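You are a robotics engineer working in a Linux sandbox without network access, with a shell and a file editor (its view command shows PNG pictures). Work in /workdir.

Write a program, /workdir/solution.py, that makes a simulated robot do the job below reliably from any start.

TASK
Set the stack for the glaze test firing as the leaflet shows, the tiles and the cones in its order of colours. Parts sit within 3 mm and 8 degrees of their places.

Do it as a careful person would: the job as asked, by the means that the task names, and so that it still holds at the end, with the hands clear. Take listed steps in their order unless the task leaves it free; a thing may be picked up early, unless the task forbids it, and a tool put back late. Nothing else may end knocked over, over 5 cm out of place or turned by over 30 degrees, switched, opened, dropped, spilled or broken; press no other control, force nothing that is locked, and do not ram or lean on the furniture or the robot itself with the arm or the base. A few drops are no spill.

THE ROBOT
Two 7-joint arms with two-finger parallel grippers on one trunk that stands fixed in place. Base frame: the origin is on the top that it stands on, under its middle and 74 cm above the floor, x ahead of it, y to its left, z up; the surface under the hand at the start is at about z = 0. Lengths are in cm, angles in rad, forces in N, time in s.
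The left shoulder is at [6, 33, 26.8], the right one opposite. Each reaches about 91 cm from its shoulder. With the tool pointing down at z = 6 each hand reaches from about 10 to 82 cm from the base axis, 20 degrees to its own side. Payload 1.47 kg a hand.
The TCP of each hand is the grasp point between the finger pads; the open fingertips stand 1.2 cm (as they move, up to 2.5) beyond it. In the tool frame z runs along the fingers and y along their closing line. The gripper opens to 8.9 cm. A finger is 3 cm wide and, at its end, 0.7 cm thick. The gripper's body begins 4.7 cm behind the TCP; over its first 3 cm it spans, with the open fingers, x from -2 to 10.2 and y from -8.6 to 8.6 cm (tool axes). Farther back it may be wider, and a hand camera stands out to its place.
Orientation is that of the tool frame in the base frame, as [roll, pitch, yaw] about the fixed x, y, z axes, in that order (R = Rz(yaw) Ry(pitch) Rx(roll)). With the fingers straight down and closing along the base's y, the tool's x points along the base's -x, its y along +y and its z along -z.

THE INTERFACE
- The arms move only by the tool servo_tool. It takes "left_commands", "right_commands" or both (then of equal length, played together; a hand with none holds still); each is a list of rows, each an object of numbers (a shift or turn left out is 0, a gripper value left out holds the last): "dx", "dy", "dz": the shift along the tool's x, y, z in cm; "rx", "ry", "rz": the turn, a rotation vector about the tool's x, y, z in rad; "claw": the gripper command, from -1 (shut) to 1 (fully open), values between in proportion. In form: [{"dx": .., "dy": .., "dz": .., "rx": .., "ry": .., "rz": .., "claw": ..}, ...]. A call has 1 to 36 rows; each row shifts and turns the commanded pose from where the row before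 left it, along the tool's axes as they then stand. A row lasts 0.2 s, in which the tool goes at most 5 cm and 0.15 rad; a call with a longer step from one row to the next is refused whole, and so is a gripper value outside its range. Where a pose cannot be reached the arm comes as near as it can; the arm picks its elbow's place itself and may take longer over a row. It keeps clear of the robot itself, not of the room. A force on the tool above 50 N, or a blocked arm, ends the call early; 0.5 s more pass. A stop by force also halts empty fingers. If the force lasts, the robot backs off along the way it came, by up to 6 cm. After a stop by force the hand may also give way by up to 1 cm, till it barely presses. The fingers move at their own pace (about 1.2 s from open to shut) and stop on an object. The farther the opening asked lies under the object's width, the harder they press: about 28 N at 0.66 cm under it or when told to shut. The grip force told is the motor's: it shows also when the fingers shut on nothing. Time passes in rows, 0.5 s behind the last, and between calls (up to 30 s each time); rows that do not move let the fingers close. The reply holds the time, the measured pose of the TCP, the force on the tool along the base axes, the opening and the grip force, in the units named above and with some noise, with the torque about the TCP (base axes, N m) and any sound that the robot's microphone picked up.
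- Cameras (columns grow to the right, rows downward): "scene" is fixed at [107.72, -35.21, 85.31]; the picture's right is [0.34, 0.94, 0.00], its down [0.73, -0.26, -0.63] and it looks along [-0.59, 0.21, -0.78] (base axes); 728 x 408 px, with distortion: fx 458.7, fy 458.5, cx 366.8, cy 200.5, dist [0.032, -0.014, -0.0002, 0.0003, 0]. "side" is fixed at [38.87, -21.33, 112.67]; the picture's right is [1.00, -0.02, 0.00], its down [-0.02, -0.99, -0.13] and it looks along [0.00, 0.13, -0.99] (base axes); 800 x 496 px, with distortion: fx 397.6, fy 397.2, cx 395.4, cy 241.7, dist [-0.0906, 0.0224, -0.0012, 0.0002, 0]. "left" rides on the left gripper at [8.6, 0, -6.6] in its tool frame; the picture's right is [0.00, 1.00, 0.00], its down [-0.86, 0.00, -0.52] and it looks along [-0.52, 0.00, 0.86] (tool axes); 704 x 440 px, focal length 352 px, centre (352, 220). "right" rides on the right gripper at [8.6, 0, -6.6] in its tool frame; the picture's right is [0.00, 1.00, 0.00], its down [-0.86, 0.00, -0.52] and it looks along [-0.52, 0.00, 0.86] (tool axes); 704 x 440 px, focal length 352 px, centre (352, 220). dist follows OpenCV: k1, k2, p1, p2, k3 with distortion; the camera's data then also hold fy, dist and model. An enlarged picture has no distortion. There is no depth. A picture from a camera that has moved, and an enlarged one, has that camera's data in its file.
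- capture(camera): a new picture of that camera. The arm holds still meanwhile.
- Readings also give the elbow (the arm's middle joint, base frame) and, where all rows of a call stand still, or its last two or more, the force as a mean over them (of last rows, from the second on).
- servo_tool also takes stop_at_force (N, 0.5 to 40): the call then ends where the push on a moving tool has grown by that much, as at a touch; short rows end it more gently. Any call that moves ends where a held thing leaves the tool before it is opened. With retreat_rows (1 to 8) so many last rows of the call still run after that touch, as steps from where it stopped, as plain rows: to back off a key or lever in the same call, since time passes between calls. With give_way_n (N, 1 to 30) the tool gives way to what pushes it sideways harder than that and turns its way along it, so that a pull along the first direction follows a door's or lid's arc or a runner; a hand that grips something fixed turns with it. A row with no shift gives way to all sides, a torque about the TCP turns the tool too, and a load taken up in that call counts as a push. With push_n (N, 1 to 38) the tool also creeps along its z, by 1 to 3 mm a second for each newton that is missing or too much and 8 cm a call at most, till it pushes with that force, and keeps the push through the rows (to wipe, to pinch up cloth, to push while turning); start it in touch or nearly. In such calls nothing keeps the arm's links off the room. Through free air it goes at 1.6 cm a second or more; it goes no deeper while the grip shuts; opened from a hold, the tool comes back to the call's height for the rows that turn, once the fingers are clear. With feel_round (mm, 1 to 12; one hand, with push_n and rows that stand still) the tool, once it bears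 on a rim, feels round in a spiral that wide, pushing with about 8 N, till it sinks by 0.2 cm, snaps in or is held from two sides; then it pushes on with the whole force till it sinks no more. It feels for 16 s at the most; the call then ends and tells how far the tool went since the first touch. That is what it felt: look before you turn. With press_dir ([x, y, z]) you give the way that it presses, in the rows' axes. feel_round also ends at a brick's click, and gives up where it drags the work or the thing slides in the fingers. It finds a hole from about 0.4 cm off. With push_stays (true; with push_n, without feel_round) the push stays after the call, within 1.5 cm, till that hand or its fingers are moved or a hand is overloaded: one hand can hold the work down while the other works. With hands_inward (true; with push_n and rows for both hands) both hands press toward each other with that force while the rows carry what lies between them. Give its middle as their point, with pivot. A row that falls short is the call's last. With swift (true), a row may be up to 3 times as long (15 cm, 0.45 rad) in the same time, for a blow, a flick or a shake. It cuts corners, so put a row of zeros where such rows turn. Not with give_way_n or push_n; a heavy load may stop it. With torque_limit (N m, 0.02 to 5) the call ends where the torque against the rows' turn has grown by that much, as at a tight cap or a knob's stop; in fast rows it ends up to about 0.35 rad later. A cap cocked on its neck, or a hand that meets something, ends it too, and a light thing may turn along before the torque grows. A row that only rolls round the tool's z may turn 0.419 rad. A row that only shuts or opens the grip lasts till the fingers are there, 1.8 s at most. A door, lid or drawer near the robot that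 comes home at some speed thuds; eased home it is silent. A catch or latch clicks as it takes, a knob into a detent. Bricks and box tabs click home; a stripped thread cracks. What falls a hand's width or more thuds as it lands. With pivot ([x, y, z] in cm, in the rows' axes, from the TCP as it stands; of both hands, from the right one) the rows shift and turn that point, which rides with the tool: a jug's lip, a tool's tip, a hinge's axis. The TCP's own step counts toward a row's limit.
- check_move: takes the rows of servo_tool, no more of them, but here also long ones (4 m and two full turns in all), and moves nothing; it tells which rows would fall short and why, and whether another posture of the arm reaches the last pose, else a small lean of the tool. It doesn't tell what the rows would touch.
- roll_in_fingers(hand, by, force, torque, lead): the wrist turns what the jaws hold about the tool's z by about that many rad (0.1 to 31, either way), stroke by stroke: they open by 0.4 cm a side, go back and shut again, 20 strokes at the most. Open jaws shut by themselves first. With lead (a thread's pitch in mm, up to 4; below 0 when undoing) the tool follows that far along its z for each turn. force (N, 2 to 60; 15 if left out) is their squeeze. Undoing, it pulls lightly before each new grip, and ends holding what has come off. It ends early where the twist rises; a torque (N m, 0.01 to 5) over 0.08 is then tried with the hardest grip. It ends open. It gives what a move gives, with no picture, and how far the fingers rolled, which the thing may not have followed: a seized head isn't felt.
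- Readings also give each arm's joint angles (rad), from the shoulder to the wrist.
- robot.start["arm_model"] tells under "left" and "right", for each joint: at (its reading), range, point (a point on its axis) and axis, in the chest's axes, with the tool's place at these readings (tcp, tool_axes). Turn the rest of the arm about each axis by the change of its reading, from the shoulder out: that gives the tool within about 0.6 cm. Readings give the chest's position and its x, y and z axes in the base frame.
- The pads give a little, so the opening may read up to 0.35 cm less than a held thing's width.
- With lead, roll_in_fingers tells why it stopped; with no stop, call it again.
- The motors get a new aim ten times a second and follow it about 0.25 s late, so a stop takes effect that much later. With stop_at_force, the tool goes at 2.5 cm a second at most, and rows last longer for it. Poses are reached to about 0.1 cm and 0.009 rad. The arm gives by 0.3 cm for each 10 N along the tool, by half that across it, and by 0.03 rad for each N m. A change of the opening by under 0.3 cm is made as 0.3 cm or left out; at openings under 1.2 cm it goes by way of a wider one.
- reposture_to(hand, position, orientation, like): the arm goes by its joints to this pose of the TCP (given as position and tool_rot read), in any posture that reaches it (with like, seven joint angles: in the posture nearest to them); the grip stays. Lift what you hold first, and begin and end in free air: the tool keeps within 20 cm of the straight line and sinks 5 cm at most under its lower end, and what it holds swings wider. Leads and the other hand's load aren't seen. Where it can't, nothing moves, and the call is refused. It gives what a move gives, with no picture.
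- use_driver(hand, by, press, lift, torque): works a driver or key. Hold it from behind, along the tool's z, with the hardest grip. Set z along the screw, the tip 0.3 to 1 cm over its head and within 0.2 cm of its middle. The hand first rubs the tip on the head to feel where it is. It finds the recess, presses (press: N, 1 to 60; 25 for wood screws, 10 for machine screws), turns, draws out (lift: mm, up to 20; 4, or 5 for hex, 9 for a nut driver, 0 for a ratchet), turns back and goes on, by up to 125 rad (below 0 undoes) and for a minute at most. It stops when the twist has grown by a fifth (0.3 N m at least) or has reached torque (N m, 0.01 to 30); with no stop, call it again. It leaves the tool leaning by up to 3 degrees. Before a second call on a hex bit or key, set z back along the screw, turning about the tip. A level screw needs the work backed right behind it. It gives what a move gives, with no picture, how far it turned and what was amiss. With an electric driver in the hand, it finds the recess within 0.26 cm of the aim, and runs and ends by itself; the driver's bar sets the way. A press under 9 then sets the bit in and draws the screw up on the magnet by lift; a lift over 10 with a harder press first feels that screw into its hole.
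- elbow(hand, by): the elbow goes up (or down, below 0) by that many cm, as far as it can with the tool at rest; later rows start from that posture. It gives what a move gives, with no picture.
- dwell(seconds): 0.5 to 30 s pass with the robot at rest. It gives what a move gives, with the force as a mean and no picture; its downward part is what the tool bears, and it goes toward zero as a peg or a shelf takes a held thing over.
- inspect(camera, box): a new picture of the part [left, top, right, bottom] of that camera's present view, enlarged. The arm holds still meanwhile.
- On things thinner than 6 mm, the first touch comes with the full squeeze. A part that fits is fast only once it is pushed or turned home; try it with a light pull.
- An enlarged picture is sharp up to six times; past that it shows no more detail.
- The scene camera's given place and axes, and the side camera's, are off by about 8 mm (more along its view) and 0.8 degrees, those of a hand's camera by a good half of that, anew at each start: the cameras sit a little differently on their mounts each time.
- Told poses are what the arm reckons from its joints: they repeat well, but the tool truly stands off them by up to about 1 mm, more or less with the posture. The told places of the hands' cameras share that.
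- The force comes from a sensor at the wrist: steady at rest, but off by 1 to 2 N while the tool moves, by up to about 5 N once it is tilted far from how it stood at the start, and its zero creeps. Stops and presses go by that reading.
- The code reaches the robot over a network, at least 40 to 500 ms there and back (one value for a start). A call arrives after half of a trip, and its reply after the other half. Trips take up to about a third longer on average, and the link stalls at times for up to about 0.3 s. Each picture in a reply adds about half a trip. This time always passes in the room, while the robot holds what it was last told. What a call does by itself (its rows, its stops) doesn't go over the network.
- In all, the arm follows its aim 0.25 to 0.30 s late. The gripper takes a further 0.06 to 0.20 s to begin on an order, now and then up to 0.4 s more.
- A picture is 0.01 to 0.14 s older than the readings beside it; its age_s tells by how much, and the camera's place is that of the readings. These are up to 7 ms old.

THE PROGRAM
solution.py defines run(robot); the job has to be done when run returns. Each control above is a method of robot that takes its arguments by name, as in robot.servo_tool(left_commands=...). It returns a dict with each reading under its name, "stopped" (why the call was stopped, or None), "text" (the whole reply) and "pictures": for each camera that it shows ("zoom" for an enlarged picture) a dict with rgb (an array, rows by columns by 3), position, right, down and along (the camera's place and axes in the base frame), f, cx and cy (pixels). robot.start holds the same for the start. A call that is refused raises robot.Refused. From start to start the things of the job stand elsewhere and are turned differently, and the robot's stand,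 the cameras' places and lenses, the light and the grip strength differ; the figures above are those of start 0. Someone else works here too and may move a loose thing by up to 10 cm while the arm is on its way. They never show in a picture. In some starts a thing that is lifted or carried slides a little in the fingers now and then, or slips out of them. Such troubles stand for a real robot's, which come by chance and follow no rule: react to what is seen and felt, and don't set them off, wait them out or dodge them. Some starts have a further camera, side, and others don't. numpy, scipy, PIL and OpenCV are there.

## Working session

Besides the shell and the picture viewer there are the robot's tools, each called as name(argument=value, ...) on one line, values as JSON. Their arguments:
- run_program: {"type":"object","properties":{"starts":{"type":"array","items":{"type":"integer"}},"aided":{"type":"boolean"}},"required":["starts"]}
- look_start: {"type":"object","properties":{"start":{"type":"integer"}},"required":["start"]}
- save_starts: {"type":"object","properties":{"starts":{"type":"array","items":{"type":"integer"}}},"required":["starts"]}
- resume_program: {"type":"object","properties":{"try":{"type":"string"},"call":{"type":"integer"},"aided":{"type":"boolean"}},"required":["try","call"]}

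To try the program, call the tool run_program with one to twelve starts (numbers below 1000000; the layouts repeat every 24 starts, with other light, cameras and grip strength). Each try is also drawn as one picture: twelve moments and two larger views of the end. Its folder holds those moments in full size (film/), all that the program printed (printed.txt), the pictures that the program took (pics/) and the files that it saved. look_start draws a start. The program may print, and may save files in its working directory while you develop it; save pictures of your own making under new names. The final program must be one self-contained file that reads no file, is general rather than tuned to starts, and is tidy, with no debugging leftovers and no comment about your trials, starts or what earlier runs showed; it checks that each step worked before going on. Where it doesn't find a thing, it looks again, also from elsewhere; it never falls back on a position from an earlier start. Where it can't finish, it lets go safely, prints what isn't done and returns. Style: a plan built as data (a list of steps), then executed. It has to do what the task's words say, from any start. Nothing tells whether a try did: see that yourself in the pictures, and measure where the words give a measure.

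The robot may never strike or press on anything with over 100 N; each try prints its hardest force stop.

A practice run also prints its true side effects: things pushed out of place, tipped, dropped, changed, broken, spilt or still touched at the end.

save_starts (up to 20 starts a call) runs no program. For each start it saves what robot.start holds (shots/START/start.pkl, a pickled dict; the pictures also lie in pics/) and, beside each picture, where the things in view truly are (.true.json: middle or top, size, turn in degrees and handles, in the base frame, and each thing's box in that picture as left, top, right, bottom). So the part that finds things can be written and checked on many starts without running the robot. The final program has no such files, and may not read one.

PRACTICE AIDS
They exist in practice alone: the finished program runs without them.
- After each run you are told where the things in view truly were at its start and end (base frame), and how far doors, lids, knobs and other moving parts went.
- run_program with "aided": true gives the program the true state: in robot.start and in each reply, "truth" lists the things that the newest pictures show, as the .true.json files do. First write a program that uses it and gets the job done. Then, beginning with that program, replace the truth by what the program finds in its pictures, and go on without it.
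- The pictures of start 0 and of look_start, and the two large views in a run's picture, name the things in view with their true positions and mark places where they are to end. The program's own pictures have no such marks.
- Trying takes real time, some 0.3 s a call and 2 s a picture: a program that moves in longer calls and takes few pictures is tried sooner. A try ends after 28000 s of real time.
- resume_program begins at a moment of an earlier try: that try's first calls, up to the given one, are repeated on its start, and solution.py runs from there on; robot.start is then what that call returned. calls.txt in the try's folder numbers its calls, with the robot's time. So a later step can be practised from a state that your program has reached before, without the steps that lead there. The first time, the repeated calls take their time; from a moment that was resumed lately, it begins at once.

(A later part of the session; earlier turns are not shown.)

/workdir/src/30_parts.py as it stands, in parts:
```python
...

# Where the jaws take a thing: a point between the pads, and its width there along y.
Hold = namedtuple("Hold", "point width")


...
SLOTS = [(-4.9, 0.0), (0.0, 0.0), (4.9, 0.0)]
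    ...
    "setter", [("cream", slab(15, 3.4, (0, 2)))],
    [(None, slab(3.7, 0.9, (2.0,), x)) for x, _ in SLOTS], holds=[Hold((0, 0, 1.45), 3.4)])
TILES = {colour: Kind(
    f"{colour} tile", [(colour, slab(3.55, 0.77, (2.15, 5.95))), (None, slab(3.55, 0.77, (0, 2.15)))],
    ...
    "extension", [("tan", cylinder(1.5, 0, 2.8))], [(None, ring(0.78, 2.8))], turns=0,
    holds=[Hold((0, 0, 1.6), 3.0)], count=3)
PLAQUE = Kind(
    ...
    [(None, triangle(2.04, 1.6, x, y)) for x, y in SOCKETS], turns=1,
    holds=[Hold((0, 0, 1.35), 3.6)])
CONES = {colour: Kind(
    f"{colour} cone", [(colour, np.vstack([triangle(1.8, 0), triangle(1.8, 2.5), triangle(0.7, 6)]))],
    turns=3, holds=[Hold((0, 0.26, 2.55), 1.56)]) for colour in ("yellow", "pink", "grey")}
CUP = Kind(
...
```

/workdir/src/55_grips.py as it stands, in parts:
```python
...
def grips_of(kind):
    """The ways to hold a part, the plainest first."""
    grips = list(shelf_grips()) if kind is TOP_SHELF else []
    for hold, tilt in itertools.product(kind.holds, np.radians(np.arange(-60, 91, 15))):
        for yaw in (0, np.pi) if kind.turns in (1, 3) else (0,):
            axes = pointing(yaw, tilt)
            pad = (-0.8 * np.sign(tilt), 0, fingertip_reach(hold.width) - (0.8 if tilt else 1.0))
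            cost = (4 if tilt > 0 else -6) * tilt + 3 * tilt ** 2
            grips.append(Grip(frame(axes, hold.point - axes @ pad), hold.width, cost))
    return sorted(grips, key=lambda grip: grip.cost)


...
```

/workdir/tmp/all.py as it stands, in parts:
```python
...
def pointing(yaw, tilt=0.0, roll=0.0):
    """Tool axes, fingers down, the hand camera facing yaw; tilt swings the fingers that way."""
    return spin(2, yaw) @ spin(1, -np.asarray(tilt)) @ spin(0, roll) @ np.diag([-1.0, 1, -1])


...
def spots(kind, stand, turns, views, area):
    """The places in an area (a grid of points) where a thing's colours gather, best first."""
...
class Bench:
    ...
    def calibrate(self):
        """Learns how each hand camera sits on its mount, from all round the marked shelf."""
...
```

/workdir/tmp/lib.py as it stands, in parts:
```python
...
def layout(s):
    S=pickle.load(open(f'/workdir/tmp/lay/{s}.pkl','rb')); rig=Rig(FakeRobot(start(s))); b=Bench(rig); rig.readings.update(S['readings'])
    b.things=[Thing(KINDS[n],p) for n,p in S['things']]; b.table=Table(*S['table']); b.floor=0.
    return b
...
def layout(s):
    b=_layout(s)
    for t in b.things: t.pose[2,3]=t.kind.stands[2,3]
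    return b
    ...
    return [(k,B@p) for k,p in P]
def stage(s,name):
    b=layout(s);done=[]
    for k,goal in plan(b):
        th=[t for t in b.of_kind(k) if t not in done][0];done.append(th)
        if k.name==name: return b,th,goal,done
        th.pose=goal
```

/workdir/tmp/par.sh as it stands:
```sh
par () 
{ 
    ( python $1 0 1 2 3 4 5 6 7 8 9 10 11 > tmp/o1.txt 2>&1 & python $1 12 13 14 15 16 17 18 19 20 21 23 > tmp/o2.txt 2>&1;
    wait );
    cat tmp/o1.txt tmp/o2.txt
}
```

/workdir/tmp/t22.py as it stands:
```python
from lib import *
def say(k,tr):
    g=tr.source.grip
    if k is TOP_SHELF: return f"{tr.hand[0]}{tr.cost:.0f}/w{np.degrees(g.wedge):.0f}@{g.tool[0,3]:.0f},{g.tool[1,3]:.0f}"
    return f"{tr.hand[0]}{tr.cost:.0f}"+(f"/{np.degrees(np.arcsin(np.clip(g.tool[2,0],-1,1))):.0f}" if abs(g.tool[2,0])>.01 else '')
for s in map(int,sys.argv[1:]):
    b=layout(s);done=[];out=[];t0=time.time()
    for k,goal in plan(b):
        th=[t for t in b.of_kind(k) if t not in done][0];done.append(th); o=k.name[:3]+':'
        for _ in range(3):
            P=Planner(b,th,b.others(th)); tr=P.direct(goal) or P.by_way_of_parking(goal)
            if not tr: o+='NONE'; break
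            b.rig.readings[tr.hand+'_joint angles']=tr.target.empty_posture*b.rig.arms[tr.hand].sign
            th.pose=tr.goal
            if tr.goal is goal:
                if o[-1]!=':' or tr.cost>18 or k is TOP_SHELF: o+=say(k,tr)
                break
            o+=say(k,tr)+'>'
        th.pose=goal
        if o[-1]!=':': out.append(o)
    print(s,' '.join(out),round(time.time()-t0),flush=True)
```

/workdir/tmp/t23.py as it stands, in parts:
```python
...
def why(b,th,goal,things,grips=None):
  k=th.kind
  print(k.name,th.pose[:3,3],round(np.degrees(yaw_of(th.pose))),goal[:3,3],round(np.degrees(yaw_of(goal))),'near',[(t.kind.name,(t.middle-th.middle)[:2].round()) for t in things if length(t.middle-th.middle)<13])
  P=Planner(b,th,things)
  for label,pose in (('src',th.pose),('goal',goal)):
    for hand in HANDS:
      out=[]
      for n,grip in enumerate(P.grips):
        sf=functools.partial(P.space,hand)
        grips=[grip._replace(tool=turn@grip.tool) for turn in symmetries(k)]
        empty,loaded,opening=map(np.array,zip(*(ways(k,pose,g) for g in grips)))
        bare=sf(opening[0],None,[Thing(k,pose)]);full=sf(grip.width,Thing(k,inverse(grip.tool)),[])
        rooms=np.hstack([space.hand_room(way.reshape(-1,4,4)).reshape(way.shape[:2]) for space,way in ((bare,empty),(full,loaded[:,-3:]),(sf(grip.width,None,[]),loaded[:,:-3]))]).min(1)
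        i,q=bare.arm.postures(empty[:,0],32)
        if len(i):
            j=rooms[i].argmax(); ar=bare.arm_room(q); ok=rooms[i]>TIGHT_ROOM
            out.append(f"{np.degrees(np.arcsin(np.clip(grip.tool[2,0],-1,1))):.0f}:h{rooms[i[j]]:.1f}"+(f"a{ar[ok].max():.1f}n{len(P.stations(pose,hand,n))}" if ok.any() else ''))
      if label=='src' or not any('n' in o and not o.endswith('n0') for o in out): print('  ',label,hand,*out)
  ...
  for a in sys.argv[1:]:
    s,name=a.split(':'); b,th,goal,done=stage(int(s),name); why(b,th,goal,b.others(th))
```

View /workdir/tmp/a.png

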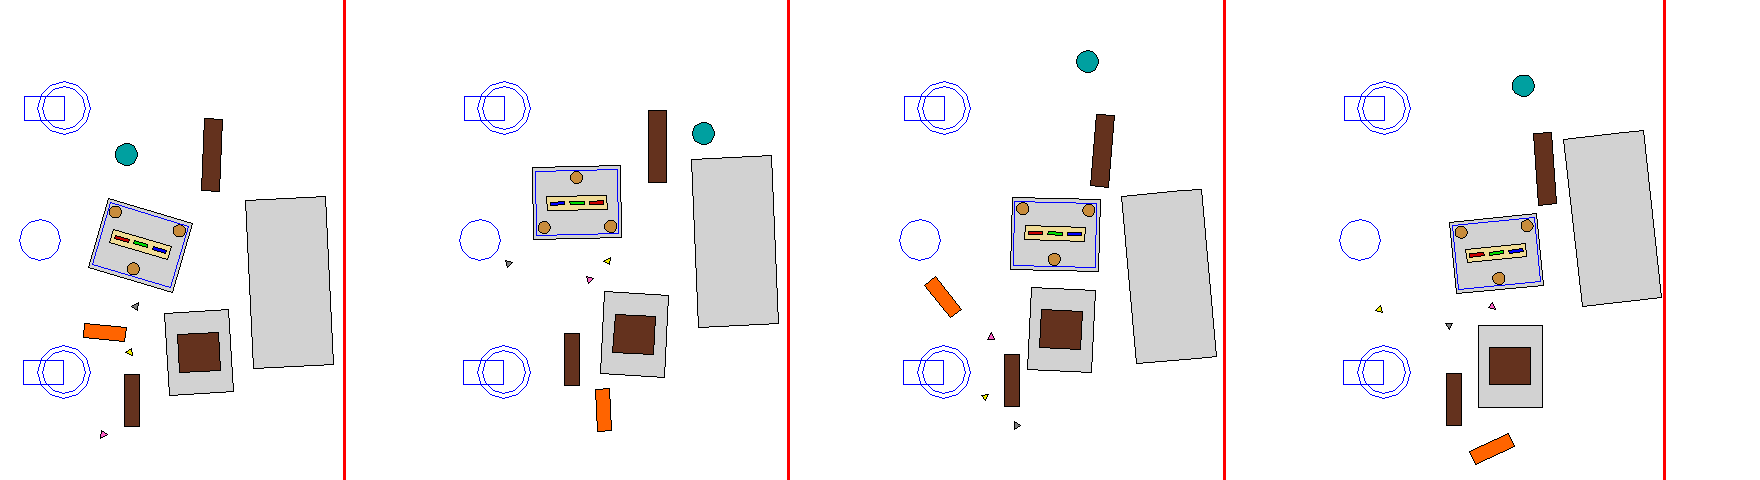

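```bash
cd /workdir
python - <<'E'
p='src/30_parts.py'; s=open(p).read()
s=s.replace('''# Where the jaws take a thing: a point between the pads, and its width there along y.
Hold = namedtuple("Hold", "point width")
''','''# Where the jaws take a thing: a point between the pads, its width there along y, and how
# much worse this is than the best place.
Hold = namedtuple("Hold", "point width cost", defaults=[0])
''')
s=s.replace("holds=[Hold((0, 0, 1.45), 3.4)])","\n    holds=[Hold((x, 0, 1.45), 3.4, abs(x)) for x in (0, -2.5, 2.5, -5, 5)])").replace("for x, _ in SLOTS], \n","for x, _ in SLOTS],\n")
s=s.replace("holds=[Hold((0, 0, 1.35), 3.6)])","holds=[Hold((x, 0, 1.35), 3.6, abs(x)) for x in (0, -2, 2, -4, 4)])")
s=s.replace("holds=[Hold((0, 0.26, 2.55), 1.56)])","holds=[Hold((0, 0.26, 2.55), 1.56), Hold((0, 0.2, 3.7), 1.35, 25)])")
s=s.replace("holds=[Hold((0, 0, 1.6), 3.0)]","holds=[Hold((0, 0, 1.6), 3.0), Hold((0, 0, 2.2), 3.0, 4)]")
open(p,'w').write(s)
p='src/55_grips.py'; s=open(p).read()
s=s.replace("np.radians(np.arange(-60, 91, 15))","np.radians(np.arange(-75, 46, 15))")
s=s.replace("pad = (-0.8 * np.sign(tilt)","pad = (0.8 * np.sign(tilt)")
s=s.replace("cost = (4 if tilt > 0 else -6) * tilt + 3 * tilt ** 2","cost = hold.cost + 5 * abs(tilt) + 3 * tilt ** 2")
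s=s.replace("for yaw in (0, np.pi) if kind.turns in (1, 3) else (0,):","for yaw in (0, np.pi) if kind.turns in (1, 3) else (0,):")
open(p,'w').write(s)
E
sed -i 's/^def stage(s,name):/def stage(s,name,skip=0):/; s/        if k.name==name: return b,th,goal,done/        if k.name==name:\n            if not skip: return b,th,goal,done\n            skip-=1/' tmp/lib.py
sed -i "s/s,name=a.split(':'); b,th,goal,done=stage(int(s),name)/s,name,*n=a.split(':'); b,th,goal,done=stage(int(s),name,*map(int,n))/; s/if len(i):/if len(i) and (len(P.grips)<30 or rooms[i].max()>-.3):/" tmp/t23.py
python tmp/t23.py 9:plaque 11:plaque 13:plaque 16:plaque "8:pink cone" 10:extension:1 10:extension:2| tr -d "'" | sed 's/array//g' | cut -c1-260
```

```text
plaque [ 81.273 -15.324   0.   ] 114 [55.719  0.161 10.3  ] 0 near [(yellow cone, ([-2.,  9.])), (grey cone, ([-7.,  1.]))]
   src left
   src right
plaque [12.611 -0.568  0.   ] -103 [32.33  13.508 10.3  ] -104 near []
   src left 15:h-0.2 0:h-0.1 0:h-0.1 30:h0.3a2.0n150 -30:h0.3a2.0n150 15:h0.3a3.6n150 -15:h0.3a3.6n150 45:h0.2a2.6n57 30:h0.3a2.7n150 -30:h0.3a2.7n150 30:h-0.2 -30:h-0.2 45:h0.2a4.6n57 45:h-0.2 60:h0.3a4.1n25 45:h0.2a4.4n60 45:h0.2a-11.1n0 60:h0.3a3.0n26 60:h-
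   src right 15:h-0.2 0:h-0.1 0:h-0.1 30:h0.3a-0.9n0 -30:h0.3a-0.9n0 15:h0.3a3.1n20 -15:h0.3a3.1n24 45:h0.2a-3.1n0 30:h0.3a-2.3n0 -30:h0.3a-2.3n0 30:h-0.2 -30:h-0.2 45:h0.2a-4.3n0 45:h-0.2 60:h0.3a-3.1n0 45:h0.2a-5.3n0 45:h0.2a-1.8n0 60:h0.3a-3.7n0 60:h-0.2 60
plaque [ 42.249 -14.      0.   ] 9 [49.559  1.842 10.3  ] 90 near []
   src left 0:h0.1 0:h0.1 15:h-0.1 15:h0.2a3.0n108 -15:h0.2a3.0n109 -15:h-0.1 0:h0.4a3.3n66 0:h0.4a3.3n67 0:h-0.1 0:h-0.1 30:h0.3a3.0n90 -30:h0.3a3.0n87 15:h0.3a3.0n61 15:h0.4a3.0n109 -15:h0.4a3.0n109 -15:h0.3a3.0n63 15:h-0.1 15:h0.1 -15:h0.1 -15:h-0.1 0:h0.4a
   src right 0:h0.1 0:h0.1 15:h-0.1 15:h0.2a3.0n150 -15:h0.2a3.0n150 -15:h-0.1 0:h0.4a3.3n150 0:h0.4a3.3n150 0:h-0.1 0:h-0.1 30:h0.3a3.0n150 -30:h0.3a3.0n150 15:h0.3a3.0n150 15:h0.4a3.0n150 -15:h0.4a3.0n150 -15:h0.3a3.0n150 15:h-0.1 15:h0.1 -15:h0.1 -15:h-0.1 
plaque [65.299 12.428  0.   ] 6 [58.913 -4.288 10.3  ] 1 near [(prop, ([-5., -7.])), (extension, ([-5., -7.]))]
   src left
   src right
pink cone [ 93.835 -25.976   0.   ] 47 [60.245 -6.736 10.8  ] 73 near [(grey cone, ([-8.,  3.]))]
   src left
   src right 60:h-0.1
extension [7.652 2.95  0.   ] 0 [39.291  3.064  6.6  ] -90 near []
   src left 0:h-1.8 15:h-1.2 -15:h-1.2 30:h0.1 -30:h0.1 0:h-1.5 15:h-0.8 -15:h-0.8 45:h0.3a4.8n18 -45:h-0.1 30:h0.1 -30:h0.1 60:h0.5a3.7n7 45:h0.2a2.8n6 -45:h-0.2 75:h-1.1 60:h0.3a3.7n1 75:h-0.5
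   src right 0:h-1.8 15:h-1.2 -15:h-1.2 30:h0.1 -30:h0.1 0:h-1.5 15:h-0.8 -15:h-0.8 45:h0.3a4.8n19 -45:h-0.1 30:h0.1 -30:h0.1 60:h0.5a3.7n30 45:h0.2a0.9n10 -45:h-0.2 75:h-1.1 60:h0.3a2.9n10 75:h-0.5
extension [32.632 30.552  0.   ] 0 [ 39.415 -13.536   6.6  ] -90 near []
   src left 0:h-0.6 15:h-0.0 -15:h0.6a3.4n21 30:h0.5a4.4n27 -30:h0.5a4.6n56 0:h-0.5 15:h-0.0 -15:h0.8a3.4n21 45:h0.5a4.8n80 -45:h-0.1 30:h0.7a4.4n27 -30:h0.7a4.6n52 60:h0.5a3.7n25 45:h0.7a4.8n77 -45:h0.5a4.8n61 75:h-1.1 60:h0.7a4.3n33 75:h-0.5
   src right 0:h-0.6 15:h-0.0 -15:h0.6a1.3n9 30:h0.5a2.5n13 -30:h0.5a2.5n6 0:h-0.5 15:h-0.0 -15:h0.8a1.4n13 45:h0.5a4.1n92 -45:h-0.1 30:h0.7a2.5n13 -30:h0.7a2.5n6 60:h0.5a3.7n45 45:h0.7a4.0n91 -45:h0.5a4.0n82 75:h-1.1 60:h0.7a4.3n59 75:h-0.5
```

```bash
cd /workdir && ls && wc -l src/*.py && cat src/00_head.py src/10_geometry.py src/20_arm.py
```

```text
build.py
dev.py
pics
runs
shots
solution.py
src
start0
tmp
   29 src/00_head.py
  119 src/10_geometry.py
  169 src/20_arm.py
  121 src/30_parts.py
  154 src/40_view.py
  242 src/45_fit.py
  190 src/50_space.py
  135 src/55_grips.py
   77 src/60_rig.py
   58 src/65_table.py
  281 src/70_bench.py
   98 src/75_planner.py
    8 src/99_run.py
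 1681 total
"""Sets the stack for the glaze test firing, as the leaflet shows it.

The hand cameras survey the table and are calibrated on the marked shelf. Each part is
then found again from close by, gripped, measured in the fingers, set down under a force
guard and checked in a last picture. Lengths are in cm, angles in rad; a pose is a 4 x 4
matrix in the base frame.
"""
import copy
import functools
import itertools
from collections import namedtuple

import cv2
import numpy as np
from scipy.ndimage import gaussian_filter1d
from scipy.spatial import ConvexHull, cKDTree
from scipy.spatial.transform import Rotation

HANDS = ("left", "right")


def other_hand(hand):
    return HANDS[hand == "left"]


class Trouble(Exception):
    """A step did not go as planned."""


# ---------------------------------------------------------------------------- geometry

def spin(axis, angle):
    """Rotation matrices about the x (0), y (1) or z (2) axis, for an array of angles."""
    angle = np.asarray(angle, float)
    i, j = (axis + 1) % 3, (axis + 2) % 3
    matrix = np.zeros(angle.shape + (3, 3))
    matrix[..., axis, axis] = 1
    matrix[..., i, i] = matrix[..., j, j] = np.cos(angle)
    matrix[..., j, i] = np.sin(angle)
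    matrix[..., i, j] = -matrix[..., j, i]
    return matrix


def frame(rotation=np.eye(3), position=(0, 0, 0)):
    """Poses from rotations and positions."""
    rotation, position = np.asarray(rotation, float), np.asarray(position, float)
    pose = np.zeros(np.broadcast_shapes(rotation.shape[:-2], position.shape[:-1]) + (4, 4))
    pose[..., :3, :3], pose[..., :3, 3], pose[..., 3, 3] = rotation, position, 1
    return pose


def at(x=0.0, y=0.0, z=0.0, yaw=0.0):
    """An upright pose."""
    return frame(spin(2, yaw), (x, y, z))


def twist(six):
    """The pose for a shift and a rotation vector."""
    return frame(cv2.Rodrigues(np.array(six[3:], float))[0], six[:3])


def inverse(pose):
    return np.linalg.inv(pose)


def apply(pose, points):
    """Points (n, 3) carried by poses (..., 4, 4), as (..., n, 3)."""
    return points @ np.swapaxes(pose[..., :3, :3], -1, -2) + pose[..., None, :3, 3]


def rotation_vector(rotation):
    vectors = Rotation.from_matrix(rotation.reshape(-1, 3, 3)).as_rotvec()
    return vectors.reshape(rotation.shape[:-1])


def yaw_of(pose):
    return np.arctan2(pose[1, 0], pose[0, 0])


def wrap(angle, period=2 * np.pi):
    return (angle + period / 2) % period - period / 2


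def length(vectors):
    return np.linalg.norm(vectors, axis=-1)


def gap(a, b):
    """The distance and the angle between poses."""
    trace = np.sum(a[..., :3, :3] * b[..., :3, :3], axis=(-1, -2))
    return length(a[..., :3, 3] - b[..., :3, 3]), np.arccos(np.clip((trace - 1) / 2, -1, 1))


def between(a, b, share):
    """The pose that share of the way from a to b."""
    turn = rotation_vector(np.swapaxes(a[..., :3, :3], -1, -2) @ b[..., :3, :3])
    part = Rotation.from_rotvec(turn.reshape(-1, 3) * share).as_matrix()
    return frame(a[..., :3, :3] @ part.reshape(turn.shape + (3,)),
                 a[..., :3, 3] + share * (b[..., :3, 3] - a[..., :3, 3]))


def pointing(yaw, tilt=0.0, roll=0.0):
    """Tool axes, fingers down, the hand camera facing yaw; tilt swings the fingers that way."""
    return spin(2, yaw) @ spin(1, -np.asarray(tilt)) @ spin(0, roll) @ np.diag([-1.0, 1, -1])


def ring(radius, z, x=0.0, y=0.0, corners=32, start=0.0):
    angles = start + np.arange(corners) * 2 * np.pi / corners
    return np.c_[x + radius * np.cos(angles), y + radius * np.sin(angles), np.full(corners, z)]


def cylinder(radius, bottom, top, **shape):
    return np.vstack([ring(radius, bottom, **shape), ring(radius, top, **shape)])


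def box(xs, ys, zs):
    return np.array(list(itertools.product(xs, ys, zs)), float)


def slab(size_x, size_y, zs, x=0.0):
    return box((x - size_x / 2, x + size_x / 2), (-size_y / 2, size_y / 2), zs)


class Solid:
    """A convex solid, kept as its corners and the planes of its faces."""

    def __init__(self, corners, planes=None):
        if planes is None:
            planes = np.unique(ConvexHull(corners).equations.round(5), axis=0)
        self.corners, self.planes = corners, planes
        self.low, self.high = corners.min(0), corners.max(0)

    def moved(self, pose):
        return Solid(apply(pose, self.corners), self.planes @ inverse(pose))

    def distance(self, points):
        """How far the points lie outside (never too much), negative inside."""
        return (self.planes[:, :3] @ points.T + self.planes[:, 3:]).max(0)

    def hides(self, eye, points, grown=0.0):
        """Whether the line from the eye to each point passes through the solid."""
        near = (self.planes[:, :3] @ eye + self.planes[:, 3] - grown)[:, None]
        slope = self.planes[:, :3] @ (points - eye).T
        slope[np.abs(slope) < 1e-9] = 1e-9
        cross = -near / slope
        return np.where(slope < 0, cross, 0).max(0) < np.where(slope > 0, cross, 1).min(0).clip(max=1)


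# --------------------------------------------------------------------------- the robot

FULL_OPENING = 8.9
# Spheres that cover the right arm, as (link, from, to, radius, count) in the axes of each
# link. The left arm is its mirror image.
ARM_SPHERES = [
    (2, (0, 7, 0), (0, 7, 11), 6.0, 3), (2, (0, 0, 12), (0, 0, 22), 5.3, 3),
    (3, (2.5, 1, 26), (5.25, 2, 29.3), 5.9, 2),
    (4, (0, -6, 0), (-7.75, -6, 7.5), 5.7, 3), (4, (-7.75, 0, 8), (-7.75, 0, 21), 5.0, 4),
    (5, (0, -4, -10), (0, -6, 0), 4.7, 3),
    (6, (0, 1, 0), (0, 1, 0), 5.0, 1), (6, (-7.6, 0, -2), (-7.6, 0, 8), 4.7, 3),
    (7, (0, 0, -12.5), (0, 0, -7), 5.5, 2), (7, (-6, 0, -10.5), (-9.2, 0, -8.3), 2.4, 2),
    (7, (0, -4.5, -4.5), (0, 4.5, -4.5), 3.2, 2), (7, (0, -1.5, 0), (0, 1.5, 0), 3.0, 2),
]
HAND_CAMERA = frame(spin(1, -0.543) @ spin(2, np.pi / 2), (8.6, 0, -6.6))


def fingertip_reach(width):
    """How far the fingertips stand beyond the TCP at an opening."""
    return np.sqrt(5.5 ** 2 - (width / 2 - 0.9) ** 2) - 3.0


@functools.cache
def finger_solids(width):
    """Pad, finger and knuckle on either side, in tool axes."""
    tip, inner = fingertip_reach(width), width / 2
    elbow_y, elbow_z = inner + 5.25 - 0.1 * width, -3.4 - 0.4 * width
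    shapes = [
        np.vstack([box((-1.6, 1.6), (inner, inner + 0.7), (tip,)),
                   box((-1.6, 1.6), (inner, inner + 1.3), (tip - 1.0, tip - 4.1))]),
        box((-1.6, 1.6), (inner + 0.5, inner + 2.0), (tip - 3.8, -4.8)),
        np.vstack([box((-0.7, 0.7), (inner + 1.5,), (tip - 4.0,)),
                   box((-0.7, 0.7), (elbow_y,), (elbow_z + 0.3, elbow_z - 0.5)),
                   box((-0.7, 0.7), (4.5,), (-5.0, elbow_z - 2.0))]),
    ]
    return [Solid(shape * (1, side, 1)) for shape in shapes for side in (1, -1)]


HAND_SOLIDS = [Solid(corners) for corners in (
    np.vstack([slab(4.8, 9.8, (-4.8,)), slab(5.8, 10.4, (-9,)), slab(7.5, 8.8, (-15.6,))]),
    box((-5.8, -3.0), (-1.8, 1.8), (-8.2, -12.0)),
    np.vstack([box((7.5, 10.9), (-1.3, 1.3), (-6.6, -10.0)), box((3.0,), (-0.5, 0.5), (-12.8,))]),
    box((-1, 1), (-5.6, 5.6), (-15.6, -17.6)),
)]


def skin(solids, spacing):
    """Points about that far apart along all lines between the corners of the solids."""
    points = []
    for solid in solids:
        lines = [np.linspace(a, b, int(length(b - a) / spacing) + 2)
                 for a, b in itertools.combinations(solid.corners, 2)]
        inner = np.vstack(lines)
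        inner = inner[solid.distance(inner) > -0.05]
        inner = np.vstack([solid.corners, inner])
        first = np.unique(np.floor(inner / spacing), axis=0, return_index=True)[1]
        points.append(inner[np.union1d(first, np.arange(len(solid.corners)))])
    return np.vstack(points)


@functools.cache
def hand_skin(width):
    """Points that cover the gripper, and the room that each should have beyond a finger's."""
    fingers = finger_solids(width)
    parts = skin(fingers[:2], 1.0), skin(fingers[2:], 1.5), skin(HAND_SOLIDS, 2.4)
    return np.vstack(parts), np.repeat([0, 0.2, 0.4], [len(part) for part in parts])


class Arm:
    """Kinematics of one arm. Its joints turn about z, y, z, y, z, y, z when it is upright."""

    def __init__(self, start, hand):
        model = start["arm_model"][hand]
        chest = np.array(start["chest axes"]).T
        points = np.array(model["point"]) @ chest.T + start["chest position"]
        axes = np.array(model["axis"]) @ chest.T
        tool = frame(chest @ np.array(model["tool_axes"]).T,
                     chest @ model["tcp"] + start["chest position"])
        for joint in range(6, -1, -1):
            back = Rotation.from_rotvec(-model["at"][joint] * axes[joint]).as_matrix()
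            undo = frame(back, points[joint] - back @ points[joint])
            points[joint:], axes[joint:] = apply(undo, points[joint:]), axes[joint:] @ back.T
            tool = undo @ tool
        self.sign = np.sign(axes.sum(1))
        self.limits = np.sort(np.array(model["range"]) * self.sign[:, None], axis=1)
        self.shoulder = points[1]
        foot = dict(x=self.shoulder[0], y=self.shoulder[1], corners=12)
        self.column = [Solid(cylinder(5.4, 0, 32.5, **foot)), Solid(cylinder(6.6, 0, 1.5, **foot)),
                       Solid(box((-10, 0), (-3, 3), (0, 5)) + self.shoulder * (1, 1, 0))]
        self.upper, self.fore, self.wrist = (
            (b - a) * (1, 0, 1) for a, b in
            ((points[1], points[3]), (points[3], points[5]), (points[5], tool[:3, 3])))
        self.tool_axes = tool[:3, :3].round()
        self.links = np.concatenate([[s[0]] * s[4] for s in ARM_SPHERES])
        self.centres = np.vstack([np.linspace(s[1], s[2], s[4]) for s in ARM_SPHERES])
        self.centres[:, 1] *= 1 if hand == "right" else -1
        self.radii = np.concatenate([[s[3]] * s[4] for s in ARM_SPHERES])

    def chain(self, q):
        """For postures (n, 7): the axes and origin of each link, and the tool's pose."""
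        turns = [spin(2, q[:, 0])]
        for joint in range(1, 7):
            turns.append(turns[-1] @ spin(1 if joint % 2 else 2, q[:, joint]))
        shoulder = np.broadcast_to(self.shoulder, (len(q), 3))
        elbow = shoulder + turns[2] @ self.upper
        wrist = elbow + turns[3] @ self.fore
        tcp = wrist + turns[5] @ self.wrist
        origins = np.stack([shoulder, shoulder, shoulder, elbow, wrist, wrist, tcp], 1)
        return np.stack(turns, 1), origins, frame(turns[6] @ self.tool_axes, tcp)

    def tool(self, q):
        return self.chain(np.atleast_2d(q))[2].reshape(np.shape(q)[:-1] + (4, 4))

    def spheres(self, q):
        """The centres of the covering spheres (n, m, 3), and the tool's pose."""
        turns, origins, tool = self.chain(q)
        link = self.links - 1
        return origins[:, link] + np.einsum("nmij,mj->nmi", turns[:, link], self.centres), tool

    def room_in_joints(self, q):
        return np.minimum(q - self.limits[:, 0], self.limits[:, 1] - q).min(-1)

    def postures(self, poses, samples=48):
        """Postures that reach the poses, for many angles of the last joint: (pose index, q)."""
        last = np.tile(np.linspace(*self.limits[6] * 0.97, samples), len(poses))
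        index = np.repeat(np.arange(len(poses)), samples)
        sixth = poses[index, :3, :3] @ self.tool_axes.T @ spin(2, -last)
        reach = poses[index, :3, 3] - sixth @ self.wrist - self.shoulder
        upper, fore = length(self.upper), length(self.fore)
        bend = (length(reach) ** 2 - upper ** 2 - fore ** 2) / (2 * upper * fore)
        index, last, sixth, reach, bend = (
            a[np.abs(bend) < 1] for a in (index, last, sixth, reach, bend))
        elbow = (np.arccos(bend) + np.arctan2(self.upper[0], self.upper[2])
                 - np.arctan2(self.fore[0], self.fore[2]))
        span = self.upper + spin(1, elbow) @ self.fore
        lean = np.arctan2(span[:, 0], span[:, 2])
        line = (spin(2, np.arctan2(reach[:, 1], reach[:, 0]))
                @ spin(1, np.arccos(reach[:, 2] / length(reach))))
        # The elbow swivels about that line until the forearm is square to the sixth axis.
        x, y, z = np.einsum("nji,nj->in", line, sixth[:, :, 1])
        ratio = -z / (np.tan(elbow - lean) * np.hypot(x, y) + 1e-12)
        found = []
        for side, flip in itertools.product((1, -1), repeat=2):
            swivel = np.arctan2(y, x) + side * np.arccos(ratio.clip(-1, 1))
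            third = line @ spin(2, swivel) @ spin(1, -lean)
            rest = np.swapaxes(third @ spin(1, elbow), 1, 2) @ sixth
            q = np.c_[np.arctan2(flip * third[:, 1, 2], flip * third[:, 0, 2]),
                      flip * np.arccos(third[:, 2, 2].clip(-1, 1)),
                      np.arctan2(flip * third[:, 2, 1], -flip * third[:, 2, 0]), elbow,
                      np.arctan2(-rest[:, 0, 1], rest[:, 1, 1]),
                      np.arctan2(-rest[:, 2, 0], rest[:, 2, 2]), last]
            good = (np.abs(ratio) < 1) & (self.room_in_joints(q) > 0.06)
            found.append((index[good], q[good]))
        return tuple(np.concatenate(column) for column in zip(*found))

    def follow(self, q, poses, rounds=3):
        """The postures after small steps to the poses with the least joint motion."""
        for _ in range(rounds):
            turns, origins, tool = self.chain(q)
            axes = np.stack([turns[:, j, :, 1 if j % 2 else 2] for j in range(7)], 1)
            jacobian = np.concatenate([np.cross(axes, tool[:, None, :3, 3] - origins), 20 * axes], 2)
            turn = np.cross(tool[:, :3, :3], poses[:, :3, :3], axis=1).sum(2) / 2
            error = np.concatenate([poses[:, :3, 3] - tool[:, :3, 3], 20 * turn], 1)
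            normal = np.swapaxes(jacobian, 1, 2) @ jacobian + 0.3 * np.eye(6)
            step = (jacobian @ np.linalg.solve(normal, error[..., None]))[..., 0]
            q = q + step.clip(-0.4, 0.4)
        return q
```

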